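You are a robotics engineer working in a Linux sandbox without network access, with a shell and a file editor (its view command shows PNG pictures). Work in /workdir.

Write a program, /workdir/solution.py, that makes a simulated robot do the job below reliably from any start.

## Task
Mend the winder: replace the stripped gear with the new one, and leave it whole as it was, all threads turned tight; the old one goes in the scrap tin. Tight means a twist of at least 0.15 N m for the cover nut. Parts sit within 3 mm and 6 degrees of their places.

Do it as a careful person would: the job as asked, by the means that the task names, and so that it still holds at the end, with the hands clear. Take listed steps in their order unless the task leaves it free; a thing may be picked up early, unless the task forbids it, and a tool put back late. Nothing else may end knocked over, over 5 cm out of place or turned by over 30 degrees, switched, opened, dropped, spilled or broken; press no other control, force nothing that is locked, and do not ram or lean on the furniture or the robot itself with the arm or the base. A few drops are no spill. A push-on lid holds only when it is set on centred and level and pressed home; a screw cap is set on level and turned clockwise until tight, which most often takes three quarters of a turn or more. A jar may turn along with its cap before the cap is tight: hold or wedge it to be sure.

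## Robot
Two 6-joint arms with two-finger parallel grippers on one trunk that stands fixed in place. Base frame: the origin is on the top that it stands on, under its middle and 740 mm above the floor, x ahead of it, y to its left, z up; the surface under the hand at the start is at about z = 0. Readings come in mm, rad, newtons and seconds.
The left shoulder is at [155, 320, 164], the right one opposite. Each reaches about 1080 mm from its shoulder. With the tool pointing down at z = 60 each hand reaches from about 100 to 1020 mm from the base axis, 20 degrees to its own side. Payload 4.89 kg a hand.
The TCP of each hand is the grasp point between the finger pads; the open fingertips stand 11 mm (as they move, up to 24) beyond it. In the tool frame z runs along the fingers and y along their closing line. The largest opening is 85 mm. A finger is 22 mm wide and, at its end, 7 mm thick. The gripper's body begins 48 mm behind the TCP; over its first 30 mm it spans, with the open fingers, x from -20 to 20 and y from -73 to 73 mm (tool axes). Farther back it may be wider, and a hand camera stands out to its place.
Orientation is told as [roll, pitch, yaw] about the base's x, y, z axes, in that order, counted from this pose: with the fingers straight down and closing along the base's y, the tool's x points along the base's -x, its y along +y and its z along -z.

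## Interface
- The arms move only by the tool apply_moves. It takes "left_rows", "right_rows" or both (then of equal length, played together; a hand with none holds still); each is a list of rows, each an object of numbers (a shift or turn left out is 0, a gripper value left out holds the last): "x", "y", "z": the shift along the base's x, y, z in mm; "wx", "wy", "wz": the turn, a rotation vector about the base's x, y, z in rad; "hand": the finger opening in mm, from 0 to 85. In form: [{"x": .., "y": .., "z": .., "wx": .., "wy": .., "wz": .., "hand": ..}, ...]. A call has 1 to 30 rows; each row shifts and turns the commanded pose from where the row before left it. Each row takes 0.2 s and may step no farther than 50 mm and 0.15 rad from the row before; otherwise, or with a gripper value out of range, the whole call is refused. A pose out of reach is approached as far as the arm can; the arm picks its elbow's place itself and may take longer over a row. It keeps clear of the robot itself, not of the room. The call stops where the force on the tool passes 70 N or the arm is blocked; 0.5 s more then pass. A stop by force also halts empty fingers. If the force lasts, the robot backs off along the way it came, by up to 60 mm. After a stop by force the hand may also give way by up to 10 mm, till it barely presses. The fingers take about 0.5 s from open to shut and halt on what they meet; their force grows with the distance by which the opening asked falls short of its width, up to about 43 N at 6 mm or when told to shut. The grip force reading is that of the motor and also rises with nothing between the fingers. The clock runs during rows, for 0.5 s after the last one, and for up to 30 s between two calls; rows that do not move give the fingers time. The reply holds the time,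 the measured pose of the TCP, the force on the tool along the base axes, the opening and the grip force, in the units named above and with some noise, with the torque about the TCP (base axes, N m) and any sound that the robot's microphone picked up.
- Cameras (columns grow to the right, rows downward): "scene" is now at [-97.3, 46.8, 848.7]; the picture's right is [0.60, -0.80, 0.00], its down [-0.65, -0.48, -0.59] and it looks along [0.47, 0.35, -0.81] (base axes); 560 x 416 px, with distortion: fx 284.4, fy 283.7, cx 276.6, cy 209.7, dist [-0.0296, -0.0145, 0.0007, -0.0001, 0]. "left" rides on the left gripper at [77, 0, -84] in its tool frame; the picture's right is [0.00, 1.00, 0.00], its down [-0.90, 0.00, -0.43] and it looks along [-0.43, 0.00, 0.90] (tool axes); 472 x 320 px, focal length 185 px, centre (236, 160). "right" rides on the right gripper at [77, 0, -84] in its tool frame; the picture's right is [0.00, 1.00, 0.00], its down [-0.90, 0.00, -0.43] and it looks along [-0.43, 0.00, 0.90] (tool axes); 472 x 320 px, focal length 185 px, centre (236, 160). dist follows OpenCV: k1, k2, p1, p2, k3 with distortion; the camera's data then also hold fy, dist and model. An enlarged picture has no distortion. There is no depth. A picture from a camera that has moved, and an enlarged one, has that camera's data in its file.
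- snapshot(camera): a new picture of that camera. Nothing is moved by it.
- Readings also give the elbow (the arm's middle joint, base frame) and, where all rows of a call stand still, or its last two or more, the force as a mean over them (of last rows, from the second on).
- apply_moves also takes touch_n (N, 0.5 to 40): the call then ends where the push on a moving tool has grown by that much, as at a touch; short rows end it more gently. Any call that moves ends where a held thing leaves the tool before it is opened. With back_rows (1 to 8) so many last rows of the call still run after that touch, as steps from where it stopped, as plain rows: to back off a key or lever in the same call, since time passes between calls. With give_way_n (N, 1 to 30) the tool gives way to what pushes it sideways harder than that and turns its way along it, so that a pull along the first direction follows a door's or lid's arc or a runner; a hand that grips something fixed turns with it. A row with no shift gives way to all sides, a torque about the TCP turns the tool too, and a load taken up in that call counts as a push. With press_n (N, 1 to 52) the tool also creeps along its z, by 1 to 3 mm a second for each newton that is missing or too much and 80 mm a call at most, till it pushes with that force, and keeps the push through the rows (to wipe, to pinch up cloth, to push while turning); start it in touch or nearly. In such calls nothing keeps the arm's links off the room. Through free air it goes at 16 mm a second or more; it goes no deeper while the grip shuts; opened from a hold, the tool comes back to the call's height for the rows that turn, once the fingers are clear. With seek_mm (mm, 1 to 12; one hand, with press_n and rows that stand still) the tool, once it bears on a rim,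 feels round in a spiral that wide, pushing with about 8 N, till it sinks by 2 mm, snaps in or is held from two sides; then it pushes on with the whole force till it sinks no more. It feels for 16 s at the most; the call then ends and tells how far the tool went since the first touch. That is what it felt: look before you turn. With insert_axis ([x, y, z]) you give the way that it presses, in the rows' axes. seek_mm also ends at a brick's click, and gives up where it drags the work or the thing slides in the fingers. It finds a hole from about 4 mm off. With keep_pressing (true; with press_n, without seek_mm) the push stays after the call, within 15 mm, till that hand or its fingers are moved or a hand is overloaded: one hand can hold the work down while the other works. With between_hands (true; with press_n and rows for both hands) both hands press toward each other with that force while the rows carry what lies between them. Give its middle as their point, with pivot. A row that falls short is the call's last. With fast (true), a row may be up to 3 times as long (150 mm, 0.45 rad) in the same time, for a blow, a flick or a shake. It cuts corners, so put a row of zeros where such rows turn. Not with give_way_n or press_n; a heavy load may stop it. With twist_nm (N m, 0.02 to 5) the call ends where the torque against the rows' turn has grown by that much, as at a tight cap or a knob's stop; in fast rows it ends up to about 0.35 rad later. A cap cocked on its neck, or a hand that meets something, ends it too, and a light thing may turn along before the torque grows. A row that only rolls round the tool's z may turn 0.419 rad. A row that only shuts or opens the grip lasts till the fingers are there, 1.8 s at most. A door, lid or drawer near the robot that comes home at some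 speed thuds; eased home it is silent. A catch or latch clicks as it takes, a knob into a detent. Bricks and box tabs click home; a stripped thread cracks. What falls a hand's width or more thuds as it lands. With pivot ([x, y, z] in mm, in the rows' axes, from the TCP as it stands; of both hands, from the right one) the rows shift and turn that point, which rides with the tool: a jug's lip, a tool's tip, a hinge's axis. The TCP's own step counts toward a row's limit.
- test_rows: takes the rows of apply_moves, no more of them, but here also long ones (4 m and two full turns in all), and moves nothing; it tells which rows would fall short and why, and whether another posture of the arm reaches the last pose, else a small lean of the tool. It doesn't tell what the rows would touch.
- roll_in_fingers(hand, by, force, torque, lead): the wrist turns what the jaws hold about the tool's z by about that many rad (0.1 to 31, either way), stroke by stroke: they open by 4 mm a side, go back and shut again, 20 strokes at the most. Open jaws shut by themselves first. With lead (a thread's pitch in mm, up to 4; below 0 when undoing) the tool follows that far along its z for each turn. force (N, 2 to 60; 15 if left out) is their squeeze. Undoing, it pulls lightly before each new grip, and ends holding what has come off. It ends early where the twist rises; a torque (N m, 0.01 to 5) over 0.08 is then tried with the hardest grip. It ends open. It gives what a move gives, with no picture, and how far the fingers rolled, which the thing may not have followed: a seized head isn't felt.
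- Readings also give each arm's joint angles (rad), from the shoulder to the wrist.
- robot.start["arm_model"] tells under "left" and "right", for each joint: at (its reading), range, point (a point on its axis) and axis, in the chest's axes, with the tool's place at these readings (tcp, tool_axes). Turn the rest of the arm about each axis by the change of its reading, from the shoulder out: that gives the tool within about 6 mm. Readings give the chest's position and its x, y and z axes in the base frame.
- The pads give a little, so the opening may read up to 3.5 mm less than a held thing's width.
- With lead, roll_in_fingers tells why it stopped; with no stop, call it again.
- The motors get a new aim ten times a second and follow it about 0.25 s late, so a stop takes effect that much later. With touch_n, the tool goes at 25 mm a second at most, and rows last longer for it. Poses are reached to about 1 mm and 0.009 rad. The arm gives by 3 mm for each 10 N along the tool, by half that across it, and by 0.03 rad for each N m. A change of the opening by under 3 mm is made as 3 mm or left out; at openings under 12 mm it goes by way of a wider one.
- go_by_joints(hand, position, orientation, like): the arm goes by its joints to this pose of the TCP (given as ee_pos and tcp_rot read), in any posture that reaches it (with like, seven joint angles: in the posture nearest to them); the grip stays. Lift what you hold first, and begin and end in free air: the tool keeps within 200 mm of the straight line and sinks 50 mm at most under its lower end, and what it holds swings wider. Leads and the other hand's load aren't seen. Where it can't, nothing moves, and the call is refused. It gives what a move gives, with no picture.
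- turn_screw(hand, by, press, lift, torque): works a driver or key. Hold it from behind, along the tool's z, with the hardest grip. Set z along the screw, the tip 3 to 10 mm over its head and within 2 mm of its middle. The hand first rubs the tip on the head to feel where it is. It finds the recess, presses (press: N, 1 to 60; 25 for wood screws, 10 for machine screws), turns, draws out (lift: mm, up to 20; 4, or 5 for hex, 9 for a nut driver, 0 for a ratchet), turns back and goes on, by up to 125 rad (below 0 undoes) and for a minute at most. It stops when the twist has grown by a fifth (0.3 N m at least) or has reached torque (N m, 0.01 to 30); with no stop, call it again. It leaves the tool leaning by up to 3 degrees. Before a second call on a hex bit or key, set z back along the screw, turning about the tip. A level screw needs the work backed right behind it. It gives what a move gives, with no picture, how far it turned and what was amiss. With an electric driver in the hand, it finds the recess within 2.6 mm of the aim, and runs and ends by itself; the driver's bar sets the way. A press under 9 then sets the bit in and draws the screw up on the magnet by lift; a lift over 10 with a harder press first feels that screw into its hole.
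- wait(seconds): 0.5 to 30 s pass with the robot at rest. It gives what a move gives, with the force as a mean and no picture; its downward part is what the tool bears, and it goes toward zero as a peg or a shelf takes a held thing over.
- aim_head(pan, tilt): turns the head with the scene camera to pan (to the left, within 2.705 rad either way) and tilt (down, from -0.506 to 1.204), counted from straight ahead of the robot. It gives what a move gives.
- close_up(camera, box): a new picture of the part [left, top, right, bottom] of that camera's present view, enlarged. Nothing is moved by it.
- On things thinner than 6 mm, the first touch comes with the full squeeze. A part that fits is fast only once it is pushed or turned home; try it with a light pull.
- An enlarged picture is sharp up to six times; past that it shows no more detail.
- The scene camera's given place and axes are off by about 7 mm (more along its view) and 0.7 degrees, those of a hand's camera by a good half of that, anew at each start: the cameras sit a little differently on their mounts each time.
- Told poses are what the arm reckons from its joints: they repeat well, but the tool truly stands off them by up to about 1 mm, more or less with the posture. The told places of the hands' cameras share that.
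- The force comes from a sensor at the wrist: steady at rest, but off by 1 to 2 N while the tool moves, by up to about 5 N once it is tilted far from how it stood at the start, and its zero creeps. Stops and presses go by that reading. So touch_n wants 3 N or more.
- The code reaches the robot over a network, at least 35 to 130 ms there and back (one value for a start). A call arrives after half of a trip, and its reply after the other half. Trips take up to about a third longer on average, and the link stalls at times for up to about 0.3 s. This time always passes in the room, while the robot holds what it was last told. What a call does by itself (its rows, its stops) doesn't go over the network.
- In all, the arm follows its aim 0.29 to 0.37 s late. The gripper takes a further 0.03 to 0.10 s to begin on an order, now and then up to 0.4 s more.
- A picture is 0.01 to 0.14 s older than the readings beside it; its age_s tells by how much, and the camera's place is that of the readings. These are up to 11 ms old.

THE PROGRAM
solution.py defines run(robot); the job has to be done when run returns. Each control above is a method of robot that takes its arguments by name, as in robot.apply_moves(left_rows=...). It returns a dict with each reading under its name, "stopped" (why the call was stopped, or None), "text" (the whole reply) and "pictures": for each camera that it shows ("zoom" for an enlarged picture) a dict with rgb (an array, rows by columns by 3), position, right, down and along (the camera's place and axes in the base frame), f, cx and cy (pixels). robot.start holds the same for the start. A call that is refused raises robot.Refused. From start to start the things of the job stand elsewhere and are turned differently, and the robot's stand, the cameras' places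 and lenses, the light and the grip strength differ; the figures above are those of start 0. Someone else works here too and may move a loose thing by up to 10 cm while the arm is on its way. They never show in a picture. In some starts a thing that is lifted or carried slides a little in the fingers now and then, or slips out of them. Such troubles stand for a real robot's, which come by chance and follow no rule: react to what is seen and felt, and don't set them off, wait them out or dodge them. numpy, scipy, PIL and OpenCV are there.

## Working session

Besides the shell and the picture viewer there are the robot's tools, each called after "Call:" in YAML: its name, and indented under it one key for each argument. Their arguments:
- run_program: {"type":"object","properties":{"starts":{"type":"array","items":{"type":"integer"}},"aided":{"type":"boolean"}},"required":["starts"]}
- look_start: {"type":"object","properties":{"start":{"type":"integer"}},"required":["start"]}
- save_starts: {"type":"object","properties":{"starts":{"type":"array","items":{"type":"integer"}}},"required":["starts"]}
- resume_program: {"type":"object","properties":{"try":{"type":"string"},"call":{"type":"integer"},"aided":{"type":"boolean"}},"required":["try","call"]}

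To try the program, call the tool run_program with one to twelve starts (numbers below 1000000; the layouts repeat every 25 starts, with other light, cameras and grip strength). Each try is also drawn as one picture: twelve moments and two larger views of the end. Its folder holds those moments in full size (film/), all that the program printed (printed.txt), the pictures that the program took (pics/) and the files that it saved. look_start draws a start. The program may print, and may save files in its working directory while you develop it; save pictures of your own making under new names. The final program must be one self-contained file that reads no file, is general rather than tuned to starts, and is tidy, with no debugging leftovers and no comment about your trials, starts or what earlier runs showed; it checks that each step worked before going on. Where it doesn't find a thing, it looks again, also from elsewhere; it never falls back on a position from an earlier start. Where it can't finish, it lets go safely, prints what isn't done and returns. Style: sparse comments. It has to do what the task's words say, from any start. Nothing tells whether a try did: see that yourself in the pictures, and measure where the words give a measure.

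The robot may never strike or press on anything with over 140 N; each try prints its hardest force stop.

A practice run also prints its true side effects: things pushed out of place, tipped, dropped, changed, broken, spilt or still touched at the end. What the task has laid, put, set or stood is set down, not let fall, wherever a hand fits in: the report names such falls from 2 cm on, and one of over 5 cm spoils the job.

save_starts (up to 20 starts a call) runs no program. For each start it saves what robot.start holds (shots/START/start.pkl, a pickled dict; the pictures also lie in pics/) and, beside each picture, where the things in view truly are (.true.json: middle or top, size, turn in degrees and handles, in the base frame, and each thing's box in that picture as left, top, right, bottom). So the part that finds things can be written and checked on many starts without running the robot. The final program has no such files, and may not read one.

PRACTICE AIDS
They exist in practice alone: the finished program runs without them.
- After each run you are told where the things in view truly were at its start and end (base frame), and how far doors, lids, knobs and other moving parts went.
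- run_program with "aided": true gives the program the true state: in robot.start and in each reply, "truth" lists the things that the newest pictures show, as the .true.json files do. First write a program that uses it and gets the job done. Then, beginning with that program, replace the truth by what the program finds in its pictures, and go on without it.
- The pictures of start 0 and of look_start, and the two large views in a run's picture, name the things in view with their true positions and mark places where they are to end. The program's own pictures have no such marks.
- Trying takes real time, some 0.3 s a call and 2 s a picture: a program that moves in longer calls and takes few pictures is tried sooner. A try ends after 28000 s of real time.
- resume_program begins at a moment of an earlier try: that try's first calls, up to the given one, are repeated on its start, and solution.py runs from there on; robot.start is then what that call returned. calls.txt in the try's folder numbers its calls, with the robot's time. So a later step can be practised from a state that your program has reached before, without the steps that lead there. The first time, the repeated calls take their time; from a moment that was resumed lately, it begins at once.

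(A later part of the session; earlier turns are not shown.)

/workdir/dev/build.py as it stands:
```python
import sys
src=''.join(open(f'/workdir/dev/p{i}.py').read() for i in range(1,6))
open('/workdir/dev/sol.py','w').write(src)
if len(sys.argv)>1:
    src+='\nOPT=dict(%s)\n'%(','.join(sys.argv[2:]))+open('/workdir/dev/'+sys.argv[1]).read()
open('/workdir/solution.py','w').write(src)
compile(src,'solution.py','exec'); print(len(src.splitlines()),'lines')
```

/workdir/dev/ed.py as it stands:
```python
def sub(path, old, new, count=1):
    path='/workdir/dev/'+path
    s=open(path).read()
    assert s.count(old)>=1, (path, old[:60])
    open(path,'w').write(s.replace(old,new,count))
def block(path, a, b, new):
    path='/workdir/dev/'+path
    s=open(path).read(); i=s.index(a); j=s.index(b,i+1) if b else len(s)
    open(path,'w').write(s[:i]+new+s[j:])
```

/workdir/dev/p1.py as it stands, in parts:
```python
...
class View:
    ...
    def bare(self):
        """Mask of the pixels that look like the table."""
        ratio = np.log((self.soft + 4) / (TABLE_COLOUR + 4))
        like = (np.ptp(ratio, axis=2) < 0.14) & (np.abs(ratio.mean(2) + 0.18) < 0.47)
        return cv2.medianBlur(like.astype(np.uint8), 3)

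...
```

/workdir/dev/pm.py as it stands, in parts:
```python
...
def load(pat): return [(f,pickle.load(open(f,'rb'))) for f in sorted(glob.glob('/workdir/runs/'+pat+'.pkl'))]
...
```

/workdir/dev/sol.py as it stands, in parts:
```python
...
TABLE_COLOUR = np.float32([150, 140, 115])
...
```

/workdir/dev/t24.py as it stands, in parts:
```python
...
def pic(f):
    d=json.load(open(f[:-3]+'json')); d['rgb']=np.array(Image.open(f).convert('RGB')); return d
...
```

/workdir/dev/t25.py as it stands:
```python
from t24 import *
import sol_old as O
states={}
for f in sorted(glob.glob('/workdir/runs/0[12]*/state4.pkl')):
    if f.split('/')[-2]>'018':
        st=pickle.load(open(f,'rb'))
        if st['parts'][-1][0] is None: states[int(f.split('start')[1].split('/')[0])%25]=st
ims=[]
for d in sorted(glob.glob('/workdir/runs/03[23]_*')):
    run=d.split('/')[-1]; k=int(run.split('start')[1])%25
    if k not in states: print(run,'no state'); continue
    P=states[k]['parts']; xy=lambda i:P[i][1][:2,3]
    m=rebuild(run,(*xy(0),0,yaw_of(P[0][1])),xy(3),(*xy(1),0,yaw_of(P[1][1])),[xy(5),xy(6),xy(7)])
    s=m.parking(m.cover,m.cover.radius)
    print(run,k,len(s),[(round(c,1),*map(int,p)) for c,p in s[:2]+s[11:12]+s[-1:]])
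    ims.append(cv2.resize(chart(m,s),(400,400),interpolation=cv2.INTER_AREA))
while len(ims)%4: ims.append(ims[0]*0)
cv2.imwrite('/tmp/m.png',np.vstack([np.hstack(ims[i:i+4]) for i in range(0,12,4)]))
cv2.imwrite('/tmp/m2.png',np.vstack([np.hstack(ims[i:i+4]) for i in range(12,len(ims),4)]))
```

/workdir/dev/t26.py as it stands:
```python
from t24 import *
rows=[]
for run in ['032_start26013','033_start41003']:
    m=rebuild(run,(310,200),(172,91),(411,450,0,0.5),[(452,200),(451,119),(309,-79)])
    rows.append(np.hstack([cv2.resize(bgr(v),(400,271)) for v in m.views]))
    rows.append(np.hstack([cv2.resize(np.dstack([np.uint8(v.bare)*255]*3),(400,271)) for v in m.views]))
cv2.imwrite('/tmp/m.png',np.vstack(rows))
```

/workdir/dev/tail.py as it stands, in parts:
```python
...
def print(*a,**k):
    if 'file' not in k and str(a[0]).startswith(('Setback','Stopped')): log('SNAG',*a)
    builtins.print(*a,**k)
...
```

View /tmp/m.png

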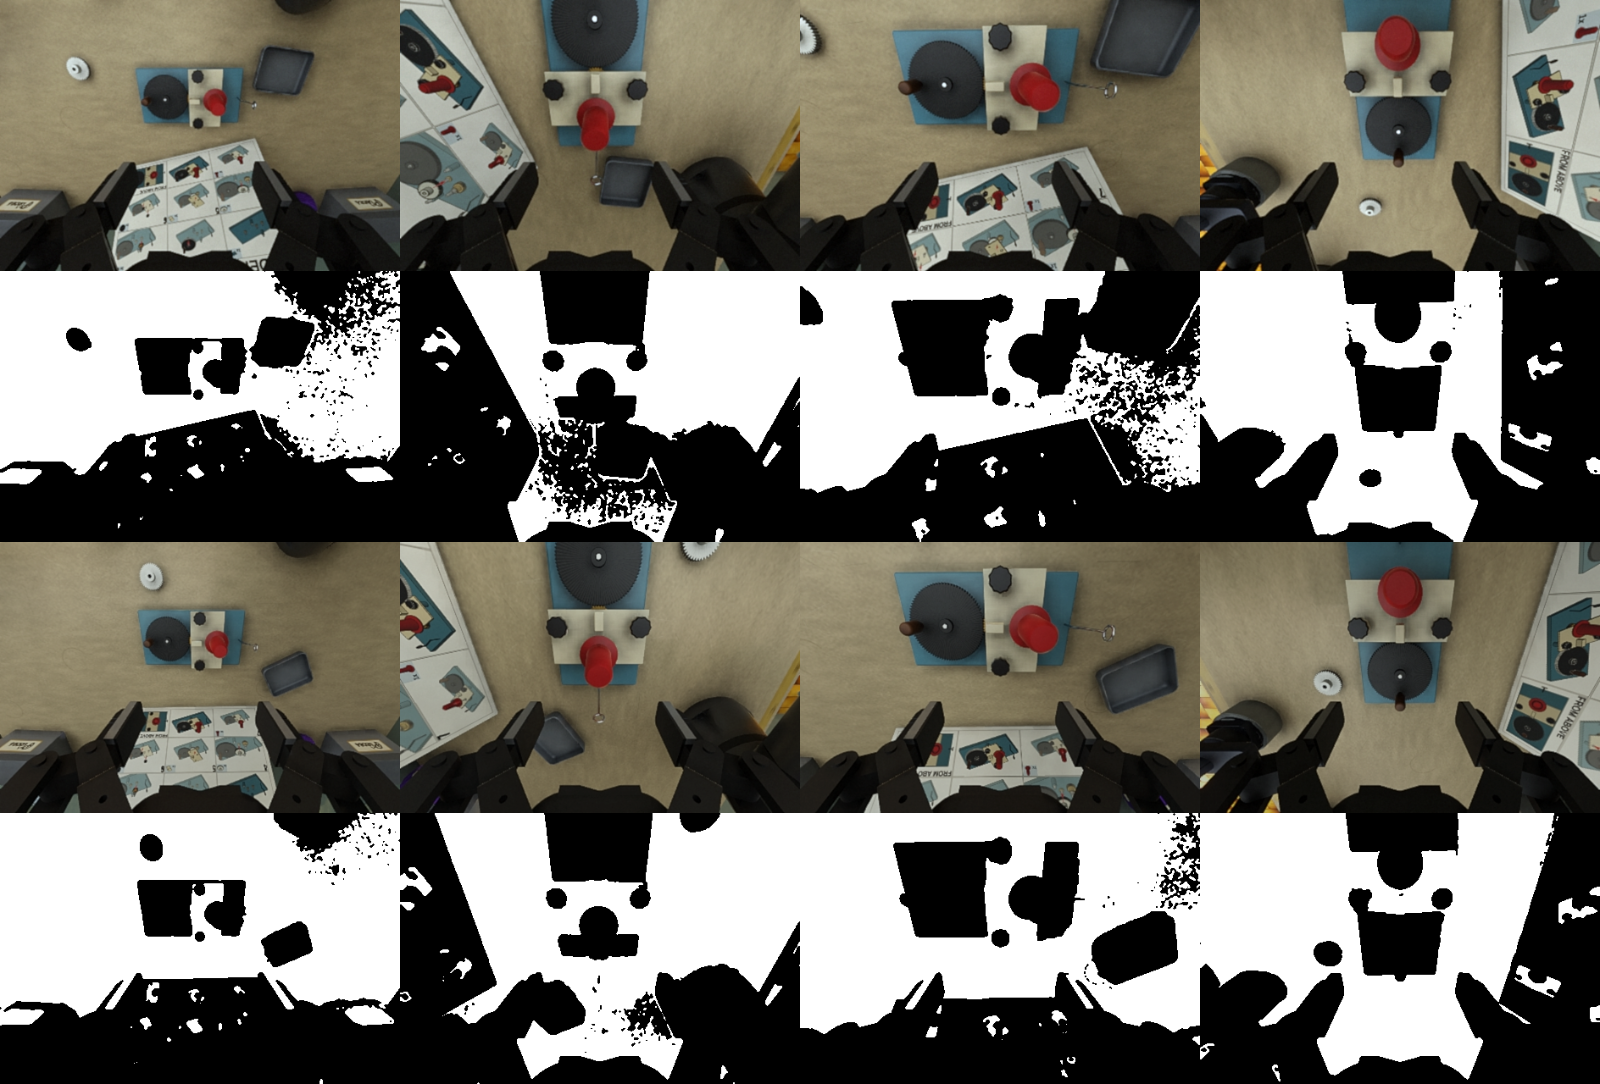

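```bash
cd /workdir/dev; cat > t27.py <<'E'
from t24 import *
import matplotlib
E
python3 -c "import matplotlib" 2>&1; cat > t27.py <<'E'
from t24 import *
for d in sorted(glob.glob('/workdir/runs/03[23]_*')):
    run=d.split('/')[-1]
    fs=sorted(glob.glob(f'{d}/pics/*_left.png'))[1:6]
    raw=pic(fs[0])['rgb']; gain=TABLE_COLOUR/np.maximum(np.median(raw[10:170,90:380].reshape(-1,3),axis=0),10)
    im=cv2.GaussianBlur(pic(fs[1])['rgb']*np.float32(gain),(0,0),2.0)
    r=np.log((im+4)/(TABLE_COLOUR+4))[5:175]
    m=r.mean(2); rb=r[...,0]-r[...,2]; g=r[...,1]-(r[...,0]+r[...,2])/2
    ok=(np.abs(g)<0.06)&(rb>-0.12)&(rb<0.35)
    s=''
    for lo in (-0.7,-0.55,-0.4,-0.25,-0.1,0.05):
        k=ok&(m>lo)&(m<lo+0.15)
        s+=' | %5d %5.2f %5.2f'%(k.sum(),np.median(rb[k]) if k.sum() else 0,np.median(g[k]) if k.sum() else 0)
    print(run[9:].rjust(6),s)
E
python3 t27.py
```

```text
Traceback (most recent call last):
  File "<string>", line 1, in <module>
    import matplotlib
ModuleNotFoundError: No module named 'matplotlib'
 20008  |  1148  0.08  0.01 |  2755  0.09  0.02 | 17058  0.09  0.02 |  7067  0.05  0.01 | 31749  0.01  0.00 |  7360 -0.02  0.00
 21002  |   891  0.08  0.02 |  1919  0.11  0.03 |  9331  0.12  0.04 | 16566  0.11  0.04 | 25552  0.05  0.02 | 13548  0.03  0.02
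 22024  |   765  0.13  0.03 |  1802  0.12  0.03 |  7454  0.13  0.03 | 19275  0.11  0.03 | 13372  0.05  0.02 | 27010  0.02  0.01
 23004  |  1024  0.09  0.02 |  1632  0.10  0.02 |  2602  0.10  0.03 | 20114  0.09  0.03 |  6666  0.05  0.02 | 32942  0.02  0.02
 24019  |  1994  0.12  0.03 |  4942  0.13  0.04 | 19108  0.11  0.03 |  4793  0.07  0.02 | 22686  0.04  0.02 | 13773  0.02  0.02
 25010  |   715  0.10  0.02 |  1618  0.09  0.02 |  4394  0.10  0.02 | 19821  0.10  0.02 | 19413  0.03  0.01 | 21749  0.00  0.00
 26013  |  1411  0.09  0.02 |  2854  0.13  0.04 | 17580  0.13  0.04 |  9403  0.11  0.03 | 28052  0.04  0.02 |  8338  0.02  0.02
 27016  |   740  0.09  0.03 |  1760  0.10  0.03 | 15706  0.10  0.03 | 13103  0.09  0.03 | 19892  0.04  0.02 | 18122  0.02  0.01
 28021  |   990  0.12  0.04 |  2466  0.10  0.03 | 15120  0.11  0.04 | 13606  0.09  0.03 | 15109  0.04  0.02 | 21068  0.02  0.01
 29006  |   765  0.07  0.03 |  1748  0.10  0.04 |  3999  0.11  0.04 | 21316  0.10  0.04 |  8790  0.05  0.02 | 30983  0.04  0.02
 30000  |  1083  0.12  0.03 |  2781  0.11  0.02 | 21132  0.11  0.03 |  7353  0.06  0.02 | 36522  0.03  0.01 |   421 -0.09 -0.00
 31009  |   736  0.07  0.02 |  1723  0.09  0.02 |  7401  0.10  0.02 | 18474  0.10  0.02 | 16231  0.04  0.01 | 22109  0.01  0.00
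 40001  |  1868  0.10  0.04 |  9642  0.11  0.04 | 17333  0.09  0.03 | 12814  0.05  0.02 | 26457  0.04  0.02 |   252 -0.09  0.01
 41003  |  1145  0.13  0.03 |  3517  0.13  0.04 | 22880  0.12  0.04 |  5958  0.07  0.03 | 32402  0.03  0.01 |  3368  0.01  0.01
 42005  |   965  0.12  0.03 |  2208  0.12  0.03 | 18198  0.10  0.03 | 10547  0.08  0.02 | 16117  0.04  0.02 | 20596  0.01  0.01
 43007  |  1586  0.08  0.02 |  3346  0.10  0.03 | 16822  0.10  0.03 | 11075  0.06  0.02 | 33861  0.02  0.01 |   760 -0.10  0.00
 44011  |  1242  0.09  0.02 |  4138  0.09  0.02 | 20373  0.09  0.02 | 11789  0.04  0.01 | 31126  0.02  0.01 |   252 -0.10 -0.01
 45012  |  2472  0.09  0.02 |  7688  0.09  0.02 | 15562  0.08  0.02 | 23080  0.03  0.01 | 16984  0.02  0.01 |   193 -0.11 -0.01
 46014  |   862  0.13  0.05 |  2110  0.13  0.04 | 19603  0.13  0.05 | 10888  0.11  0.04 | 34900  0.05  0.02 |  2107  0.05  0.02
 47015  |   934  0.09  0.03 |  2029  0.10  0.04 | 12709  0.10  0.04 | 13495  0.09  0.03 | 14331  0.04  0.02 | 24697  0.00  0.01
 48017  |   744  0.11  0.03 |  1648  0.10  0.04 |  7537  0.11  0.04 | 20528  0.10  0.03 | 10678  0.05  0.02 | 28300  0.04  0.02
 49018  |   771  0.13  0.03 |  1891  0.12  0.03 | 13527  0.12  0.03 | 16452  0.11  0.03 | 25673  0.04  0.02 | 11591  0.03  0.01
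 50020  |   833  0.10  0.03 |  1900  0.09  0.03 | 13635  0.10  0.03 | 15081  0.09  0.03 | 24815  0.04  0.02 | 12960  0.02  0.01
 51023  |   679  0.08  0.02 |  1506  0.08  0.02 |  5478  0.09  0.02 | 20219  0.08  0.02 |  9145  0.04  0.01 | 31908  0.02  0.00
```

```bash
cd /workdir/dev; grep -n "TABLE_COLOUR\|\.bare" p*.py; cat t19.py; echo ------; cat t23.py
```

```text
p1.py:135:TABLE_COLOUR = np.float32([150, 140, 115])
p1.py:166:        ratio = np.log((self.soft + 4) / (TABLE_COLOUR + 4))
p2.py:15:    by_table = 0.5 + 0.5 * np.float32(cv2.dilate(view.bare, np.ones((7, 7))))
p2.py:199:            like = sample(view.bare, uv, 0) > 0
p4.py:83:                mark = share - 0.5 * np.sum(shown & (sample(view.bare, around, 0) == 0)) / max(shown.sum(), 1)
p4.py:206:            self.gain = TABLE_COLOUR / np.maximum(np.median(raw[10:170, 90:380].reshape(-1, 3), axis=0), 10)
from lv import *
OFF={3:(0,0,11),4:(0,17.4,11.5),5:(0,0,10),6:(0,0,10),7:(0,0,39)}
class Fake:
    class Refused(Exception): pass
    def __init__(s):
        s.start=pickle.load(open('/workdir/shots/0/start.pkl','rb')); s.r=dict(s.start); s.w=30; s.n=0
    def test_rows(s,**k): return {'text':'every row is in reach'}
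    def apply_moves(s,left_rows=None,**k):
        r=dict(s.r); arm=s.m.hand; f=arm.frame
        for q in left_rows:
            f=pose(f[:3,3]+[q.get(a,0) for a in 'xyz'],turn([q.get(a,0) for a in('wx','wy','wz')])@f[:3,:3])
            if 'hand' in q: r['left_finger_gap']=q['hand'] or s.w
        j=list(r['left_joint angles']); j[-1]=arm.wrist_at(f); r['left_joint angles']=j
        r['left_ee_pos']=f[:3,3]; r['left_tcp_rot']=Rotation.from_matrix(f[:3,:3]).as_euler('xyz'); r['text']=''
        r['stopped']='touch' if k.get('touch_n') and arm.load and left_rows[0]['z']<0 else None
        s.r=r; return r
st=state('016_start25',3)
for d in drops(eval(sys.argv[1])):
    c=np.array(d['true']['centre'],float)
    if c[2]<0 or len(d['zoom'])<3: continue
    r=Fake(); m=r.m=Mender(r); p=m.parts[d['part']]; m.table=Table.__new__(Table); m.table.__dict__=dict(st['table']); m.table.points=m.table.points[:1]+500; m.table.height=np.zeros_like(m.table.room)
    for q,f in zip(m.parts,d['frames']): q.local=f
    p.place(flat(*d['last'])); p.lost=True; m.hand.move([flat(300,100,300)])
    def around(point,height,points=None):
        if points is None: return d['wide'][:3]
        return d['zoom'][:3]
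    m.look_around=around; m.sight=lambda *a:False; m.check_hold=lambda *a:False
    t0=time.time()
    try:
        m.locate(p); out='err %s t%.0f/%d awry %d'%((put(p.frame,OFF[d['part']])-c).round(1),np.degrees(tilt_of(p.frame)),d['true']['tilt'],p.awry); t1=time.time()
        if p.awry:
            _c=m.close_on; m.close_on=lambda p,g,w:(setattr(r,'w',w),_c(p,g,w))
            m.pick_up(p); a=m.hand.frame; out+=' pick lean %.0f'%np.degrees(tilt_of(a)); loc=p.local
            at=m.stand(p,loc,r.w); m.park(p); out+=' place lean %.0f tilt %.0f grip %s'%(np.degrees(tilt_of(at[1])),np.degrees(tilt_of(at[1]@loc)),put(loc,p.middle).round(1))
    except Snag as s: out='SNAG %s'%s; t1=time.time()
    print(d['tag'],out,'%.0fs %.0fs'%(t1-t0,time.time()-t1),flush=True)
------
from lv import *
import sol_old, collections
N={2:('stripped gear',(0,0,11)),3:('gear',(0,0,11)),4:('gear cover',(0,17.4,11.5)),5:('cover nut',(0,0,10)),6:('cover nut',(0,0,10)),7:('winding core',(0,0,39))}
m=mender(); res=collections.defaultdict(list)
for f in sorted(glob.glob('/workdir/runs/%s_*/v*.pkl'%sys.argv[1])):
    if 'all' in f or 'spot' in f or 'winder' in f or 'scrap' in f: continue
    d=pickle.load(open(f,'rb'))
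    k=d['held']
    if not k or d['part']!=k or not d['truth'] or d['frames'][k] is None: continue
    v=View(d['pic'],d['mount'],d['tool'],d['gap'],d['gain']); m.look=lambda p=None:v; p=m.parts[k]; hand=d['tool']@FLIP
    ts=[t for t in d['truth'] if t['name']==N[k][0] and 'centre' in t]
    if not ts: continue
    out=[]
    for fn in(sol_old.Mender.check_hold,Mender.check_hold):
        p.on=None; p.local=np.linalg.inv(hand)@d['frames'][k]
        class H: frame=hand
        p.on=H; ok=fn(m,p); c=put(p.frame,N[k][1]); t=min(ts,key=lambda t:np.linalg.norm(t['centre']-c))
        out.append((ok,hand[:3,:3].T@(c-t['centre'])))
    if out[0][0]!=out[1][0] or np.abs(out[0][1]-out[1][1]).max()>.05: print(f[14:],[(o,e.round(1).tolist()) for o,e in out])
    res[N[k][0]].append([np.r_[o,e] for o,e in out])
for k,r in res.items():
    r=np.array(r); print(k,len(r),'ok',r[:,:,0].sum(0),'rms old',np.sqrt((r[:,0,1:]**2).mean(0)).round(2),'new',np.sqrt((r[:,1,1:]**2).mean(0)).round(2))
```

```bash
cd /workdir/dev; python3 - <<'E'
from ed import *
sub('p1.py','TABLE_COLOUR = np.float32([150, 140, 115])','TABLE_COLOUR, SHADE_TINT = np.float32([150, 140, 115]), np.float32([0.04, 0.015, -0.055])')
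sub('p1.py','''        like = (np.ptp(ratio, axis=2) < 0.14)''','''        ratio -= np.clip(-ratio.mean(2, keepdims=True) / 0.25, 0, 1) * SHADE_TINT
        like = (np.ptp(ratio, axis=2) < 0.14)''')
E
python3 build.py; cp ../solution_032.py ../solution.py; python3 t25.py | sed 's/np.float64//g' | cut -c1-90; cp /tmp/m.png /tmp/m1.png; python3 t26.py
```

```text
1671 lines
032_start20008 8 23 [((3.2), 429, -50), ((3.3), 429, -30), ((4.0), 369, -110), ((7.3), 509
032_start21002 2 19 [((3.7), 217, -108), ((3.8), 217, -128), ((4.2), 257, -168), ((12.6), 
032_start22024 24 23 [((3.0), 310, -100), ((3.0), 330, -100), ((3.2), 310, -120), ((6.6), 
032_start23004 4 23 [((3.0), 309, -99), ((3.0), 329, -99), ((3.2), 329, -119), ((4.9), 389
032_start24019 19 23 [((3.1), 390, -100), ((3.4), 390, -80), ((4.0), 210, -160), ((6.1), 2
032_start25010 10 23 [((3.0), 259, -50), ((3.0), 279, -50), ((3.2), 299, -70), ((5.5), 259
032_start26013 13 23 [((3.6), 409, 540), ((3.6), 429, 540), ((3.9), 409, 580), ((7.0), 449
032_start27016 16 23 [((3.0), 349, -99), ((3.1), 369, -99), ((3.7), 329, -99), ((8.8), 369
032_start28021 21 23 [((3.0), 289, -150), ((3.0), 269, -150), ((3.9), 349, -130), ((6.9), 
032_start29006 6 23 [((3.0), 310, -99), ((3.0), 330, -99), ((3.4), 310, -139), ((5.7), 450
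032_start30000 0 23 [((3.2), 209, -50), ((3.3), 229, -70), ((3.7), 229, -110), ((8.4), 469
032_start31009 9 19 [((4.8), 439, 689), ((5.1), 459, 669), ((7.0), 259, -170), ((13.8), 49
033_start40001 1 23 [((3.0), 310, -100), ((3.0), 330, -100), ((3.2), 290, -120), ((7.3), 3
033_start41003 3 21 [((4.1), 408, -79), ((4.2), 308, 620), ((4.8), 448, 660), ((10.9), 508
033_start42005 5 23 [((3.5), 330, -149), ((3.9), 350, -129), ((4.3), 490, 530), ((6.8), 51
033_start43007 7 21 [((4.2), 379, 650), ((4.2), 399, 650), ((5.1), 419, -109), ((12.3), 47
033_start44011 11 22 [((3.8), 309, -130), ((3.8), 329, -130), ((4.1), 229, -150), ((13.1),
033_start45012 12 23 [((3.4), 240, -89), ((3.4), 240, -69), ((3.8), 260, -129), ((9.3), 46
033_start46014 14 23 [((3.0), 310, -100), ((3.0), 290, -100), ((3.2), 330, -120), ((5.6), 
033_start47015 15 23 [((3.0), 309, -100), ((3.0), 329, -100), ((3.2), 269, -120), ((6.6), 
033_start48017 17 23 [((3.0), 309, -99), ((3.0), 329, -99), ((3.2), 269, -119), ((8.4), 42
033_start49018 18 23 [((3.0), 349, -100), ((3.1), 369, -100), ((3.8), 349, -80), ((8.3), 3
033_start50020 20 19 [((3.4), 409, -81), ((3.7), 409, -101), ((5.2), 469, 698), ((10.4), 3
033_start51023 23 21 [((3.2), 209, -49), ((3.3), 209, -29), ((4.1), 229, -149), ((11.9), 4
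```

View /tmp/m.png

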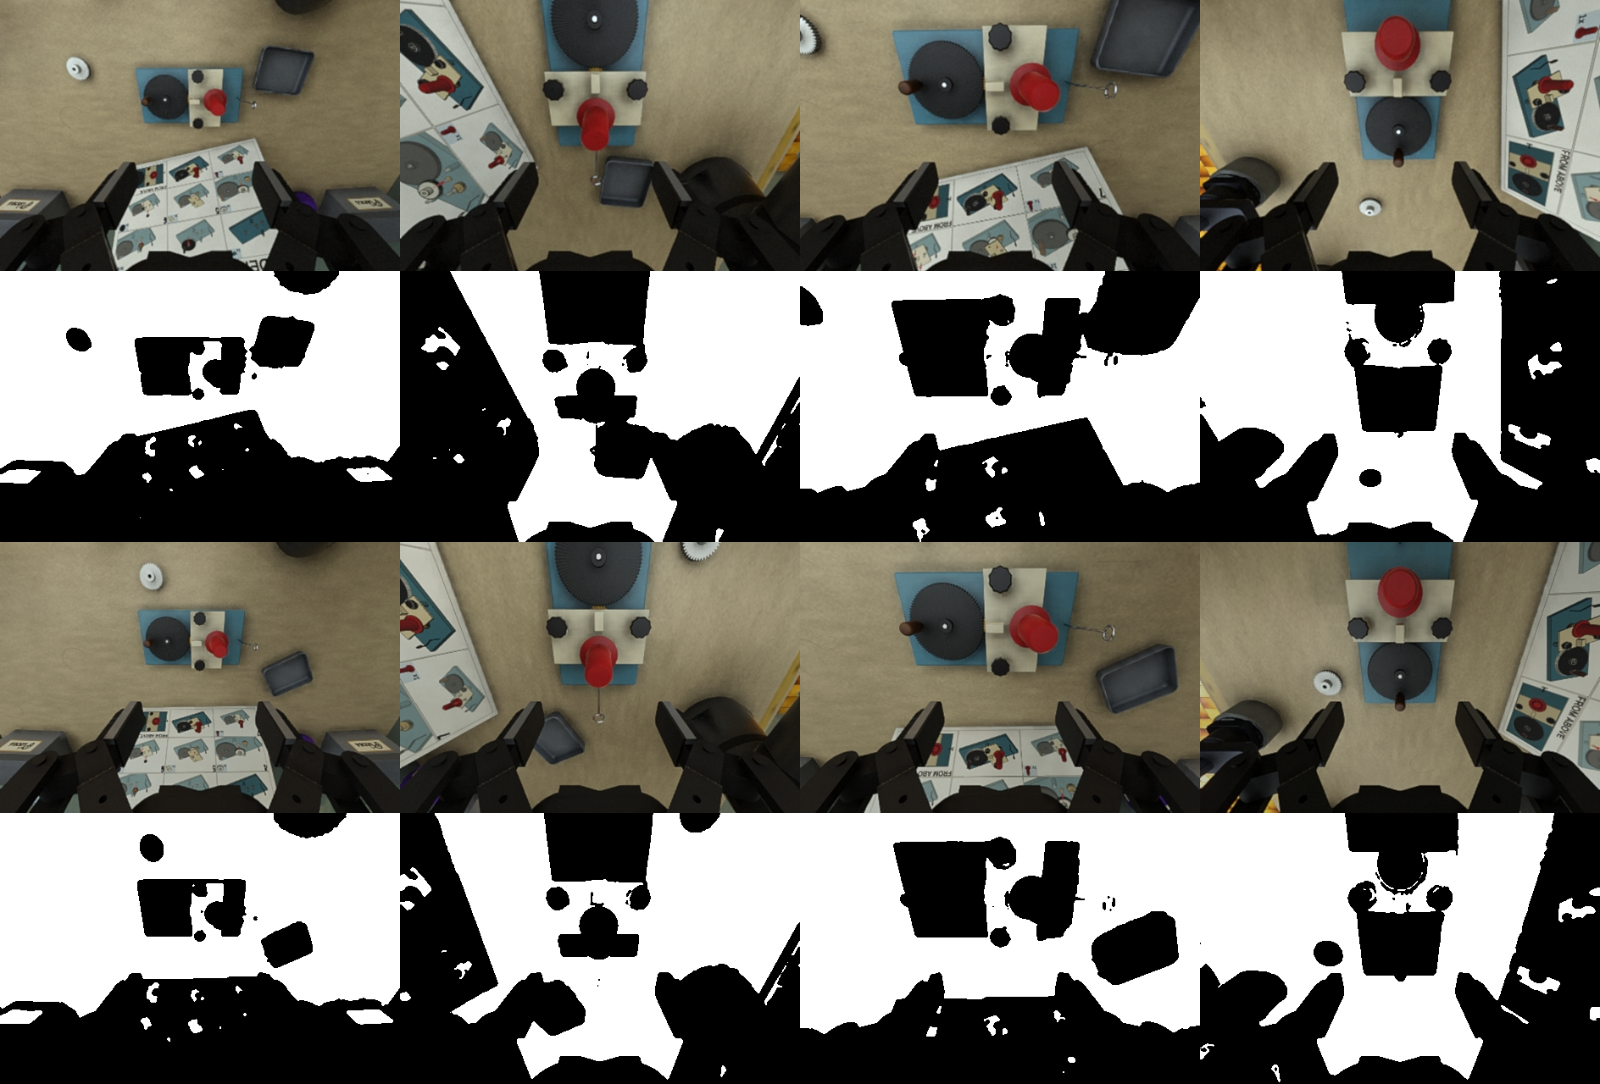

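View /tmp/m2.png

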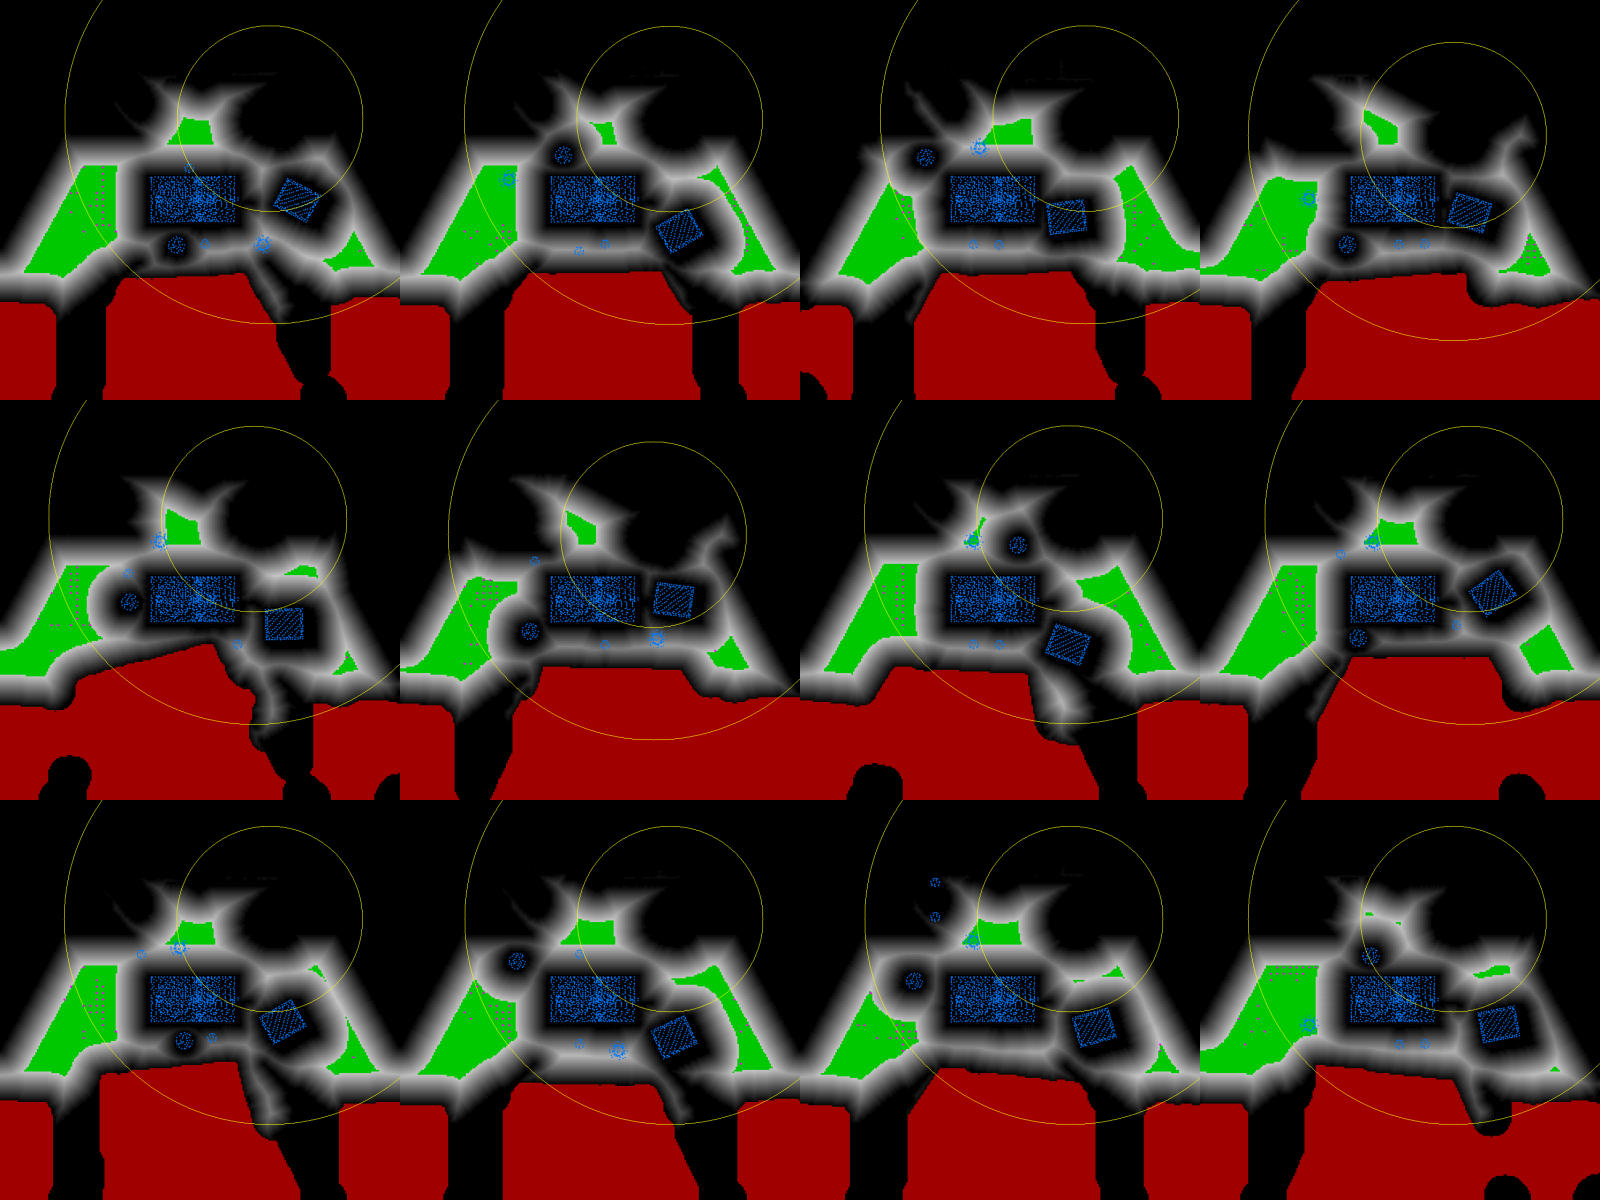

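```bash
cd /workdir/runs/033_start45012; wc -l calls.txt; sed -n 1,5p calls.txt | cut -c1-220; grep -n "touch_n" calls.txt | cut -c1-200 | sed -n 20,60p
```

```text
517 calls.txt
1 2.9 s apply_moves
2 6.0 s apply_moves
3 6.1 s snapshot
4 6.1 s snapshot
5 7.3 s test_rows
```

```bash
cd /workdir/runs/033_start45012; ls pics | grep png | tr '\n' ' '; echo; python3 - <<'E'
import json,glob
for f in sorted(glob.glob('pics/*_zoom.json')+glob.glob('pics/*_left.json')):
    d=json.load(open(f)); n=int(f[5:8])
    if n>230: print(f[5:],[round(x) for x in d['position']],round(d['f']))
E
sed -n 280,400p calls.txt | awk '{printf "%s:%s:%s ",$1,$2,substr($4,1,5)}'
```

```text
000_left.png 000_right.png 000_scene.png 004_left.png 005_left.png 008_left.png 009_zoom.png 013_left.png 014_zoom.png 017_left.png 018_zoom.png 022_zoom.png 023_zoom.png 025_zoom.png 026_zoom.png 047_zoom.png 056_zoom.png 060_left.png 061_zoom.png 064_left.png 065_zoom.png 096_zoom.png 104_zoom.png 108_left.png 109_zoom.png 111_left.png 112_zoom.png 179_zoom.png 187_zoom.png 190_left.png 191_zoom.png 194_left.png 195_zoom.png 201_zoom.png 208_zoom.png 212_left.png 213_zoom.png 216_left.png 217_zoom.png 222_zoom.png 227_zoom.png 229_zoom.png 234_zoom.png 237_zoom.png 241_zoom.png 249_left.png 250_zoom.png 264_left.png 265_zoom.png 268_zoom.png 270_zoom.png 279_left.png 280_zoom.png 301_left.png 302_zoom.png 305_zoom.png 307_zoom.png 316_left.png 317_zoom.png 341_zoom.png 348_zoom.png 351_left.png 355_left.png 358_left.png 361_zoom.png 364_zoom.png 367_zoom.png 371_zoom.png 373_zoom.png 382_left.png 383_zoom.png 464_left.png 465_zoom.png 469_zoom.png 471_zoom.png 479_left.png 480_zoom.png 523_left.png 524_zoom.png 527_zoom.png 529_zoom.png 537_zoom.png 538_zoom.png 549_zoom.png 550_zoom.png 554_left.png 555_zoom.png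 556_left.png 557_zoom.png 558_left.png 559_zoom.png 560_left.png 561_zoom.png 
234_zoom.json [358, 488, 138] 678
237_zoom.json [396, -32, 143] 654
241_zoom.json [397, -30, 142] 652
249_left.json [259, 174, 172] 185
250_zoom.json [259, 174, 172] 608
264_left.json [259, 174, 165] 185
265_zoom.json [259, 174, 165] 657
268_zoom.json [381, -215, 144] 445
270_zoom.json [381, -215, 144] 445
279_left.json [260, 166, 194] 185
280_zoom.json [260, 166, 194] 386
301_left.json [261, 161, 184] 185
302_zoom.json [261, 161, 184] 444
305_zoom.json [400, 254, 140] 850
307_zoom.json [400, 254, 140] 852
316_left.json [205, 175, 179] 185
317_zoom.json [205, 175, 179] 772
341_zoom.json [131, 272, 270] 768
348_zoom.json [328, 351, 143] 854
351_left.json [479, 466, 286] 185
355_left.json [259, 264, 284] 185
358_left.json [479, 198, 286] 185
361_zoom.json [460, 230, 224] 674
364_zoom.json [294, 280, 225] 682
367_zoom.json [460, 432, 224] 675
371_zoom.json [438, 398, 141] 852
373_zoom.json [438, 398, 141] 854
382_left.json [204, 174, 180] 185
383_zoom.json [204, 174, 180] 776
464_left.json [256, 193, 189] 185
465_zoom.json [256, 193, 189] 852
469_zoom.json [452, 194, 141] 852
471_zoom.json [452, 194, 141] 850
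479_left.json [313, 173, 180] 185
480_zoom.json [313, 173, 180] 774
523_left.json [334, 177, 190] 185
524_zoom.json [334, 177, 190] 854
527_zoom.json [219, 47, 195] 540
529_zoom.json [219, 47, 195] 540
537_zoom.json [262, 367, 214] 226
538_zoom.json [262, 367, 214] 367
549_zoom.json [260, 368, 250] 256
550_zoom.json [260, 368, 250] 549
554_left.json [244, 221, 275] 185
555_zoom.json [244, 221, 275] 411
556_left.json [244, 221, 275] 185
557_zoom.json [244, 221, 275] 926
558_left.json [244, 221, 275] 185
559_zoom.json [244, 221, 275] 926
560_left.json [244, 221, 275] 185
561_zoom.json [244, 221, 275] 614
280:379.5:snaps 281:379.6:close 282:379.7:test_ 283:379.8:test_ 284:379.8:test_ 285:379.9:test_ 286:379.9:test_ 287:380.0:test_ 288:380.1:test_ 289:380.1:test_ 290:380.2:test_ 291:380.3:test_ 292:380.4:test_ 293:380.5:test_ 294:380.5:test_ 295:380.6:test_ 296:380.6:test_ 297:380.7:test_ 298:382.0:apply 299:387.1:apply 300:388.1:apply 301:389.0:apply 302:390.2:apply 303:394.9:apply 304:395.0:close 305:395.5:test_ 306:399.4:apply 307:400.8:apply 308:402.7:apply 309:403.8:apply 310:405.2:apply 311:405.2:close 312:405.4:test_ 313:409.0:apply 314:409.0:snaps 315:409.3:test_ 316:413.8:apply 317:413.9:snaps 318:414.1:test_ 319:417.5:apply 320:417.5:snaps 321:425.5:test_ 322:426.8:apply 323:426.9:close 324:427.1:test_ 325:430.4:apply 326:430.5:close 327:430.7:test_ 328:435.2:apply 329:435.3:close 330:436.6:test_ 331:437.9:apply 332:437.9:close 333:438.9:apply 334:439.0:close 335:439.9:apply 336:442.1:apply 337:443.4:apply 338:445.1:apply 339:445.5:test_ 340:452.2:apply 341:453.3:apply 342:454.7:apply 343:454.7:snaps 344:454.8:close 345:454.9:test_ 346:455.0:test_ 347:455.1:test_ 348:455.1:test_ 349:455.2:test_ 350:455.3:test_ 351:455.3:test_ 352:455.4:test_ 353:455.5:test_ 354:455.5:test_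 355:455.6:test_ 356:455.6:test_ 357:455.7:test_ 358:455.7:test_ 359:455.8:test_ 360:455.8:test_ 361:457.2:apply 362:458.3:apply 363:459.7:apply 364:460.7:apply 365:466.4:apply 366:467.4:apply 367:468.6:apply 368:469.7:apply 369:471.7:apply 370:474.0:apply 371:475.6:apply 372:476.7:apply 373:478.7:apply 374:481.1:apply 375:482.6:apply 376:483.8:apply 377:484.9:apply 378:486.9:apply 379:489.2:apply 380:491.0:apply 381:492.9:apply 382:495.3:apply 383:496.9:apply 384:498.8:apply 385:501.2:apply 386:502.4:apply 387:504.4:apply 388:507.1:apply 389:508.6:apply 390:510.6:apply 391:512.9:apply 392:514.0:apply 393:516.0:apply 394:518.3:apply 395:519.9:apply 396:521.8:apply 397:524.2:apply 398:525.7:apply 399:526.9:apply 400:528.0:apply 
```

```bash
cd /workdir/runs/033_start45012/pics; python3 - <<'E'
import cv2,numpy as np
fs=['307_zoom','317_zoom','341_zoom','348_zoom','351_left','355_left','358_left','361_zoom','364_zoom','367_zoom','373_zoom','383_zoom']
ims=[]
for f in fs:
    im=cv2.resize(cv2.imread(f+'.png'),(400,271)); cv2.putText(im,f,(5,20),0,0.6,(0,255,255),2); ims.append(im)
cv2.imwrite('/tmp/m.png',np.vstack([np.hstack(ims[i:i+4]) for i in (0,4,8)]))
E
```

```text
(no output)
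```

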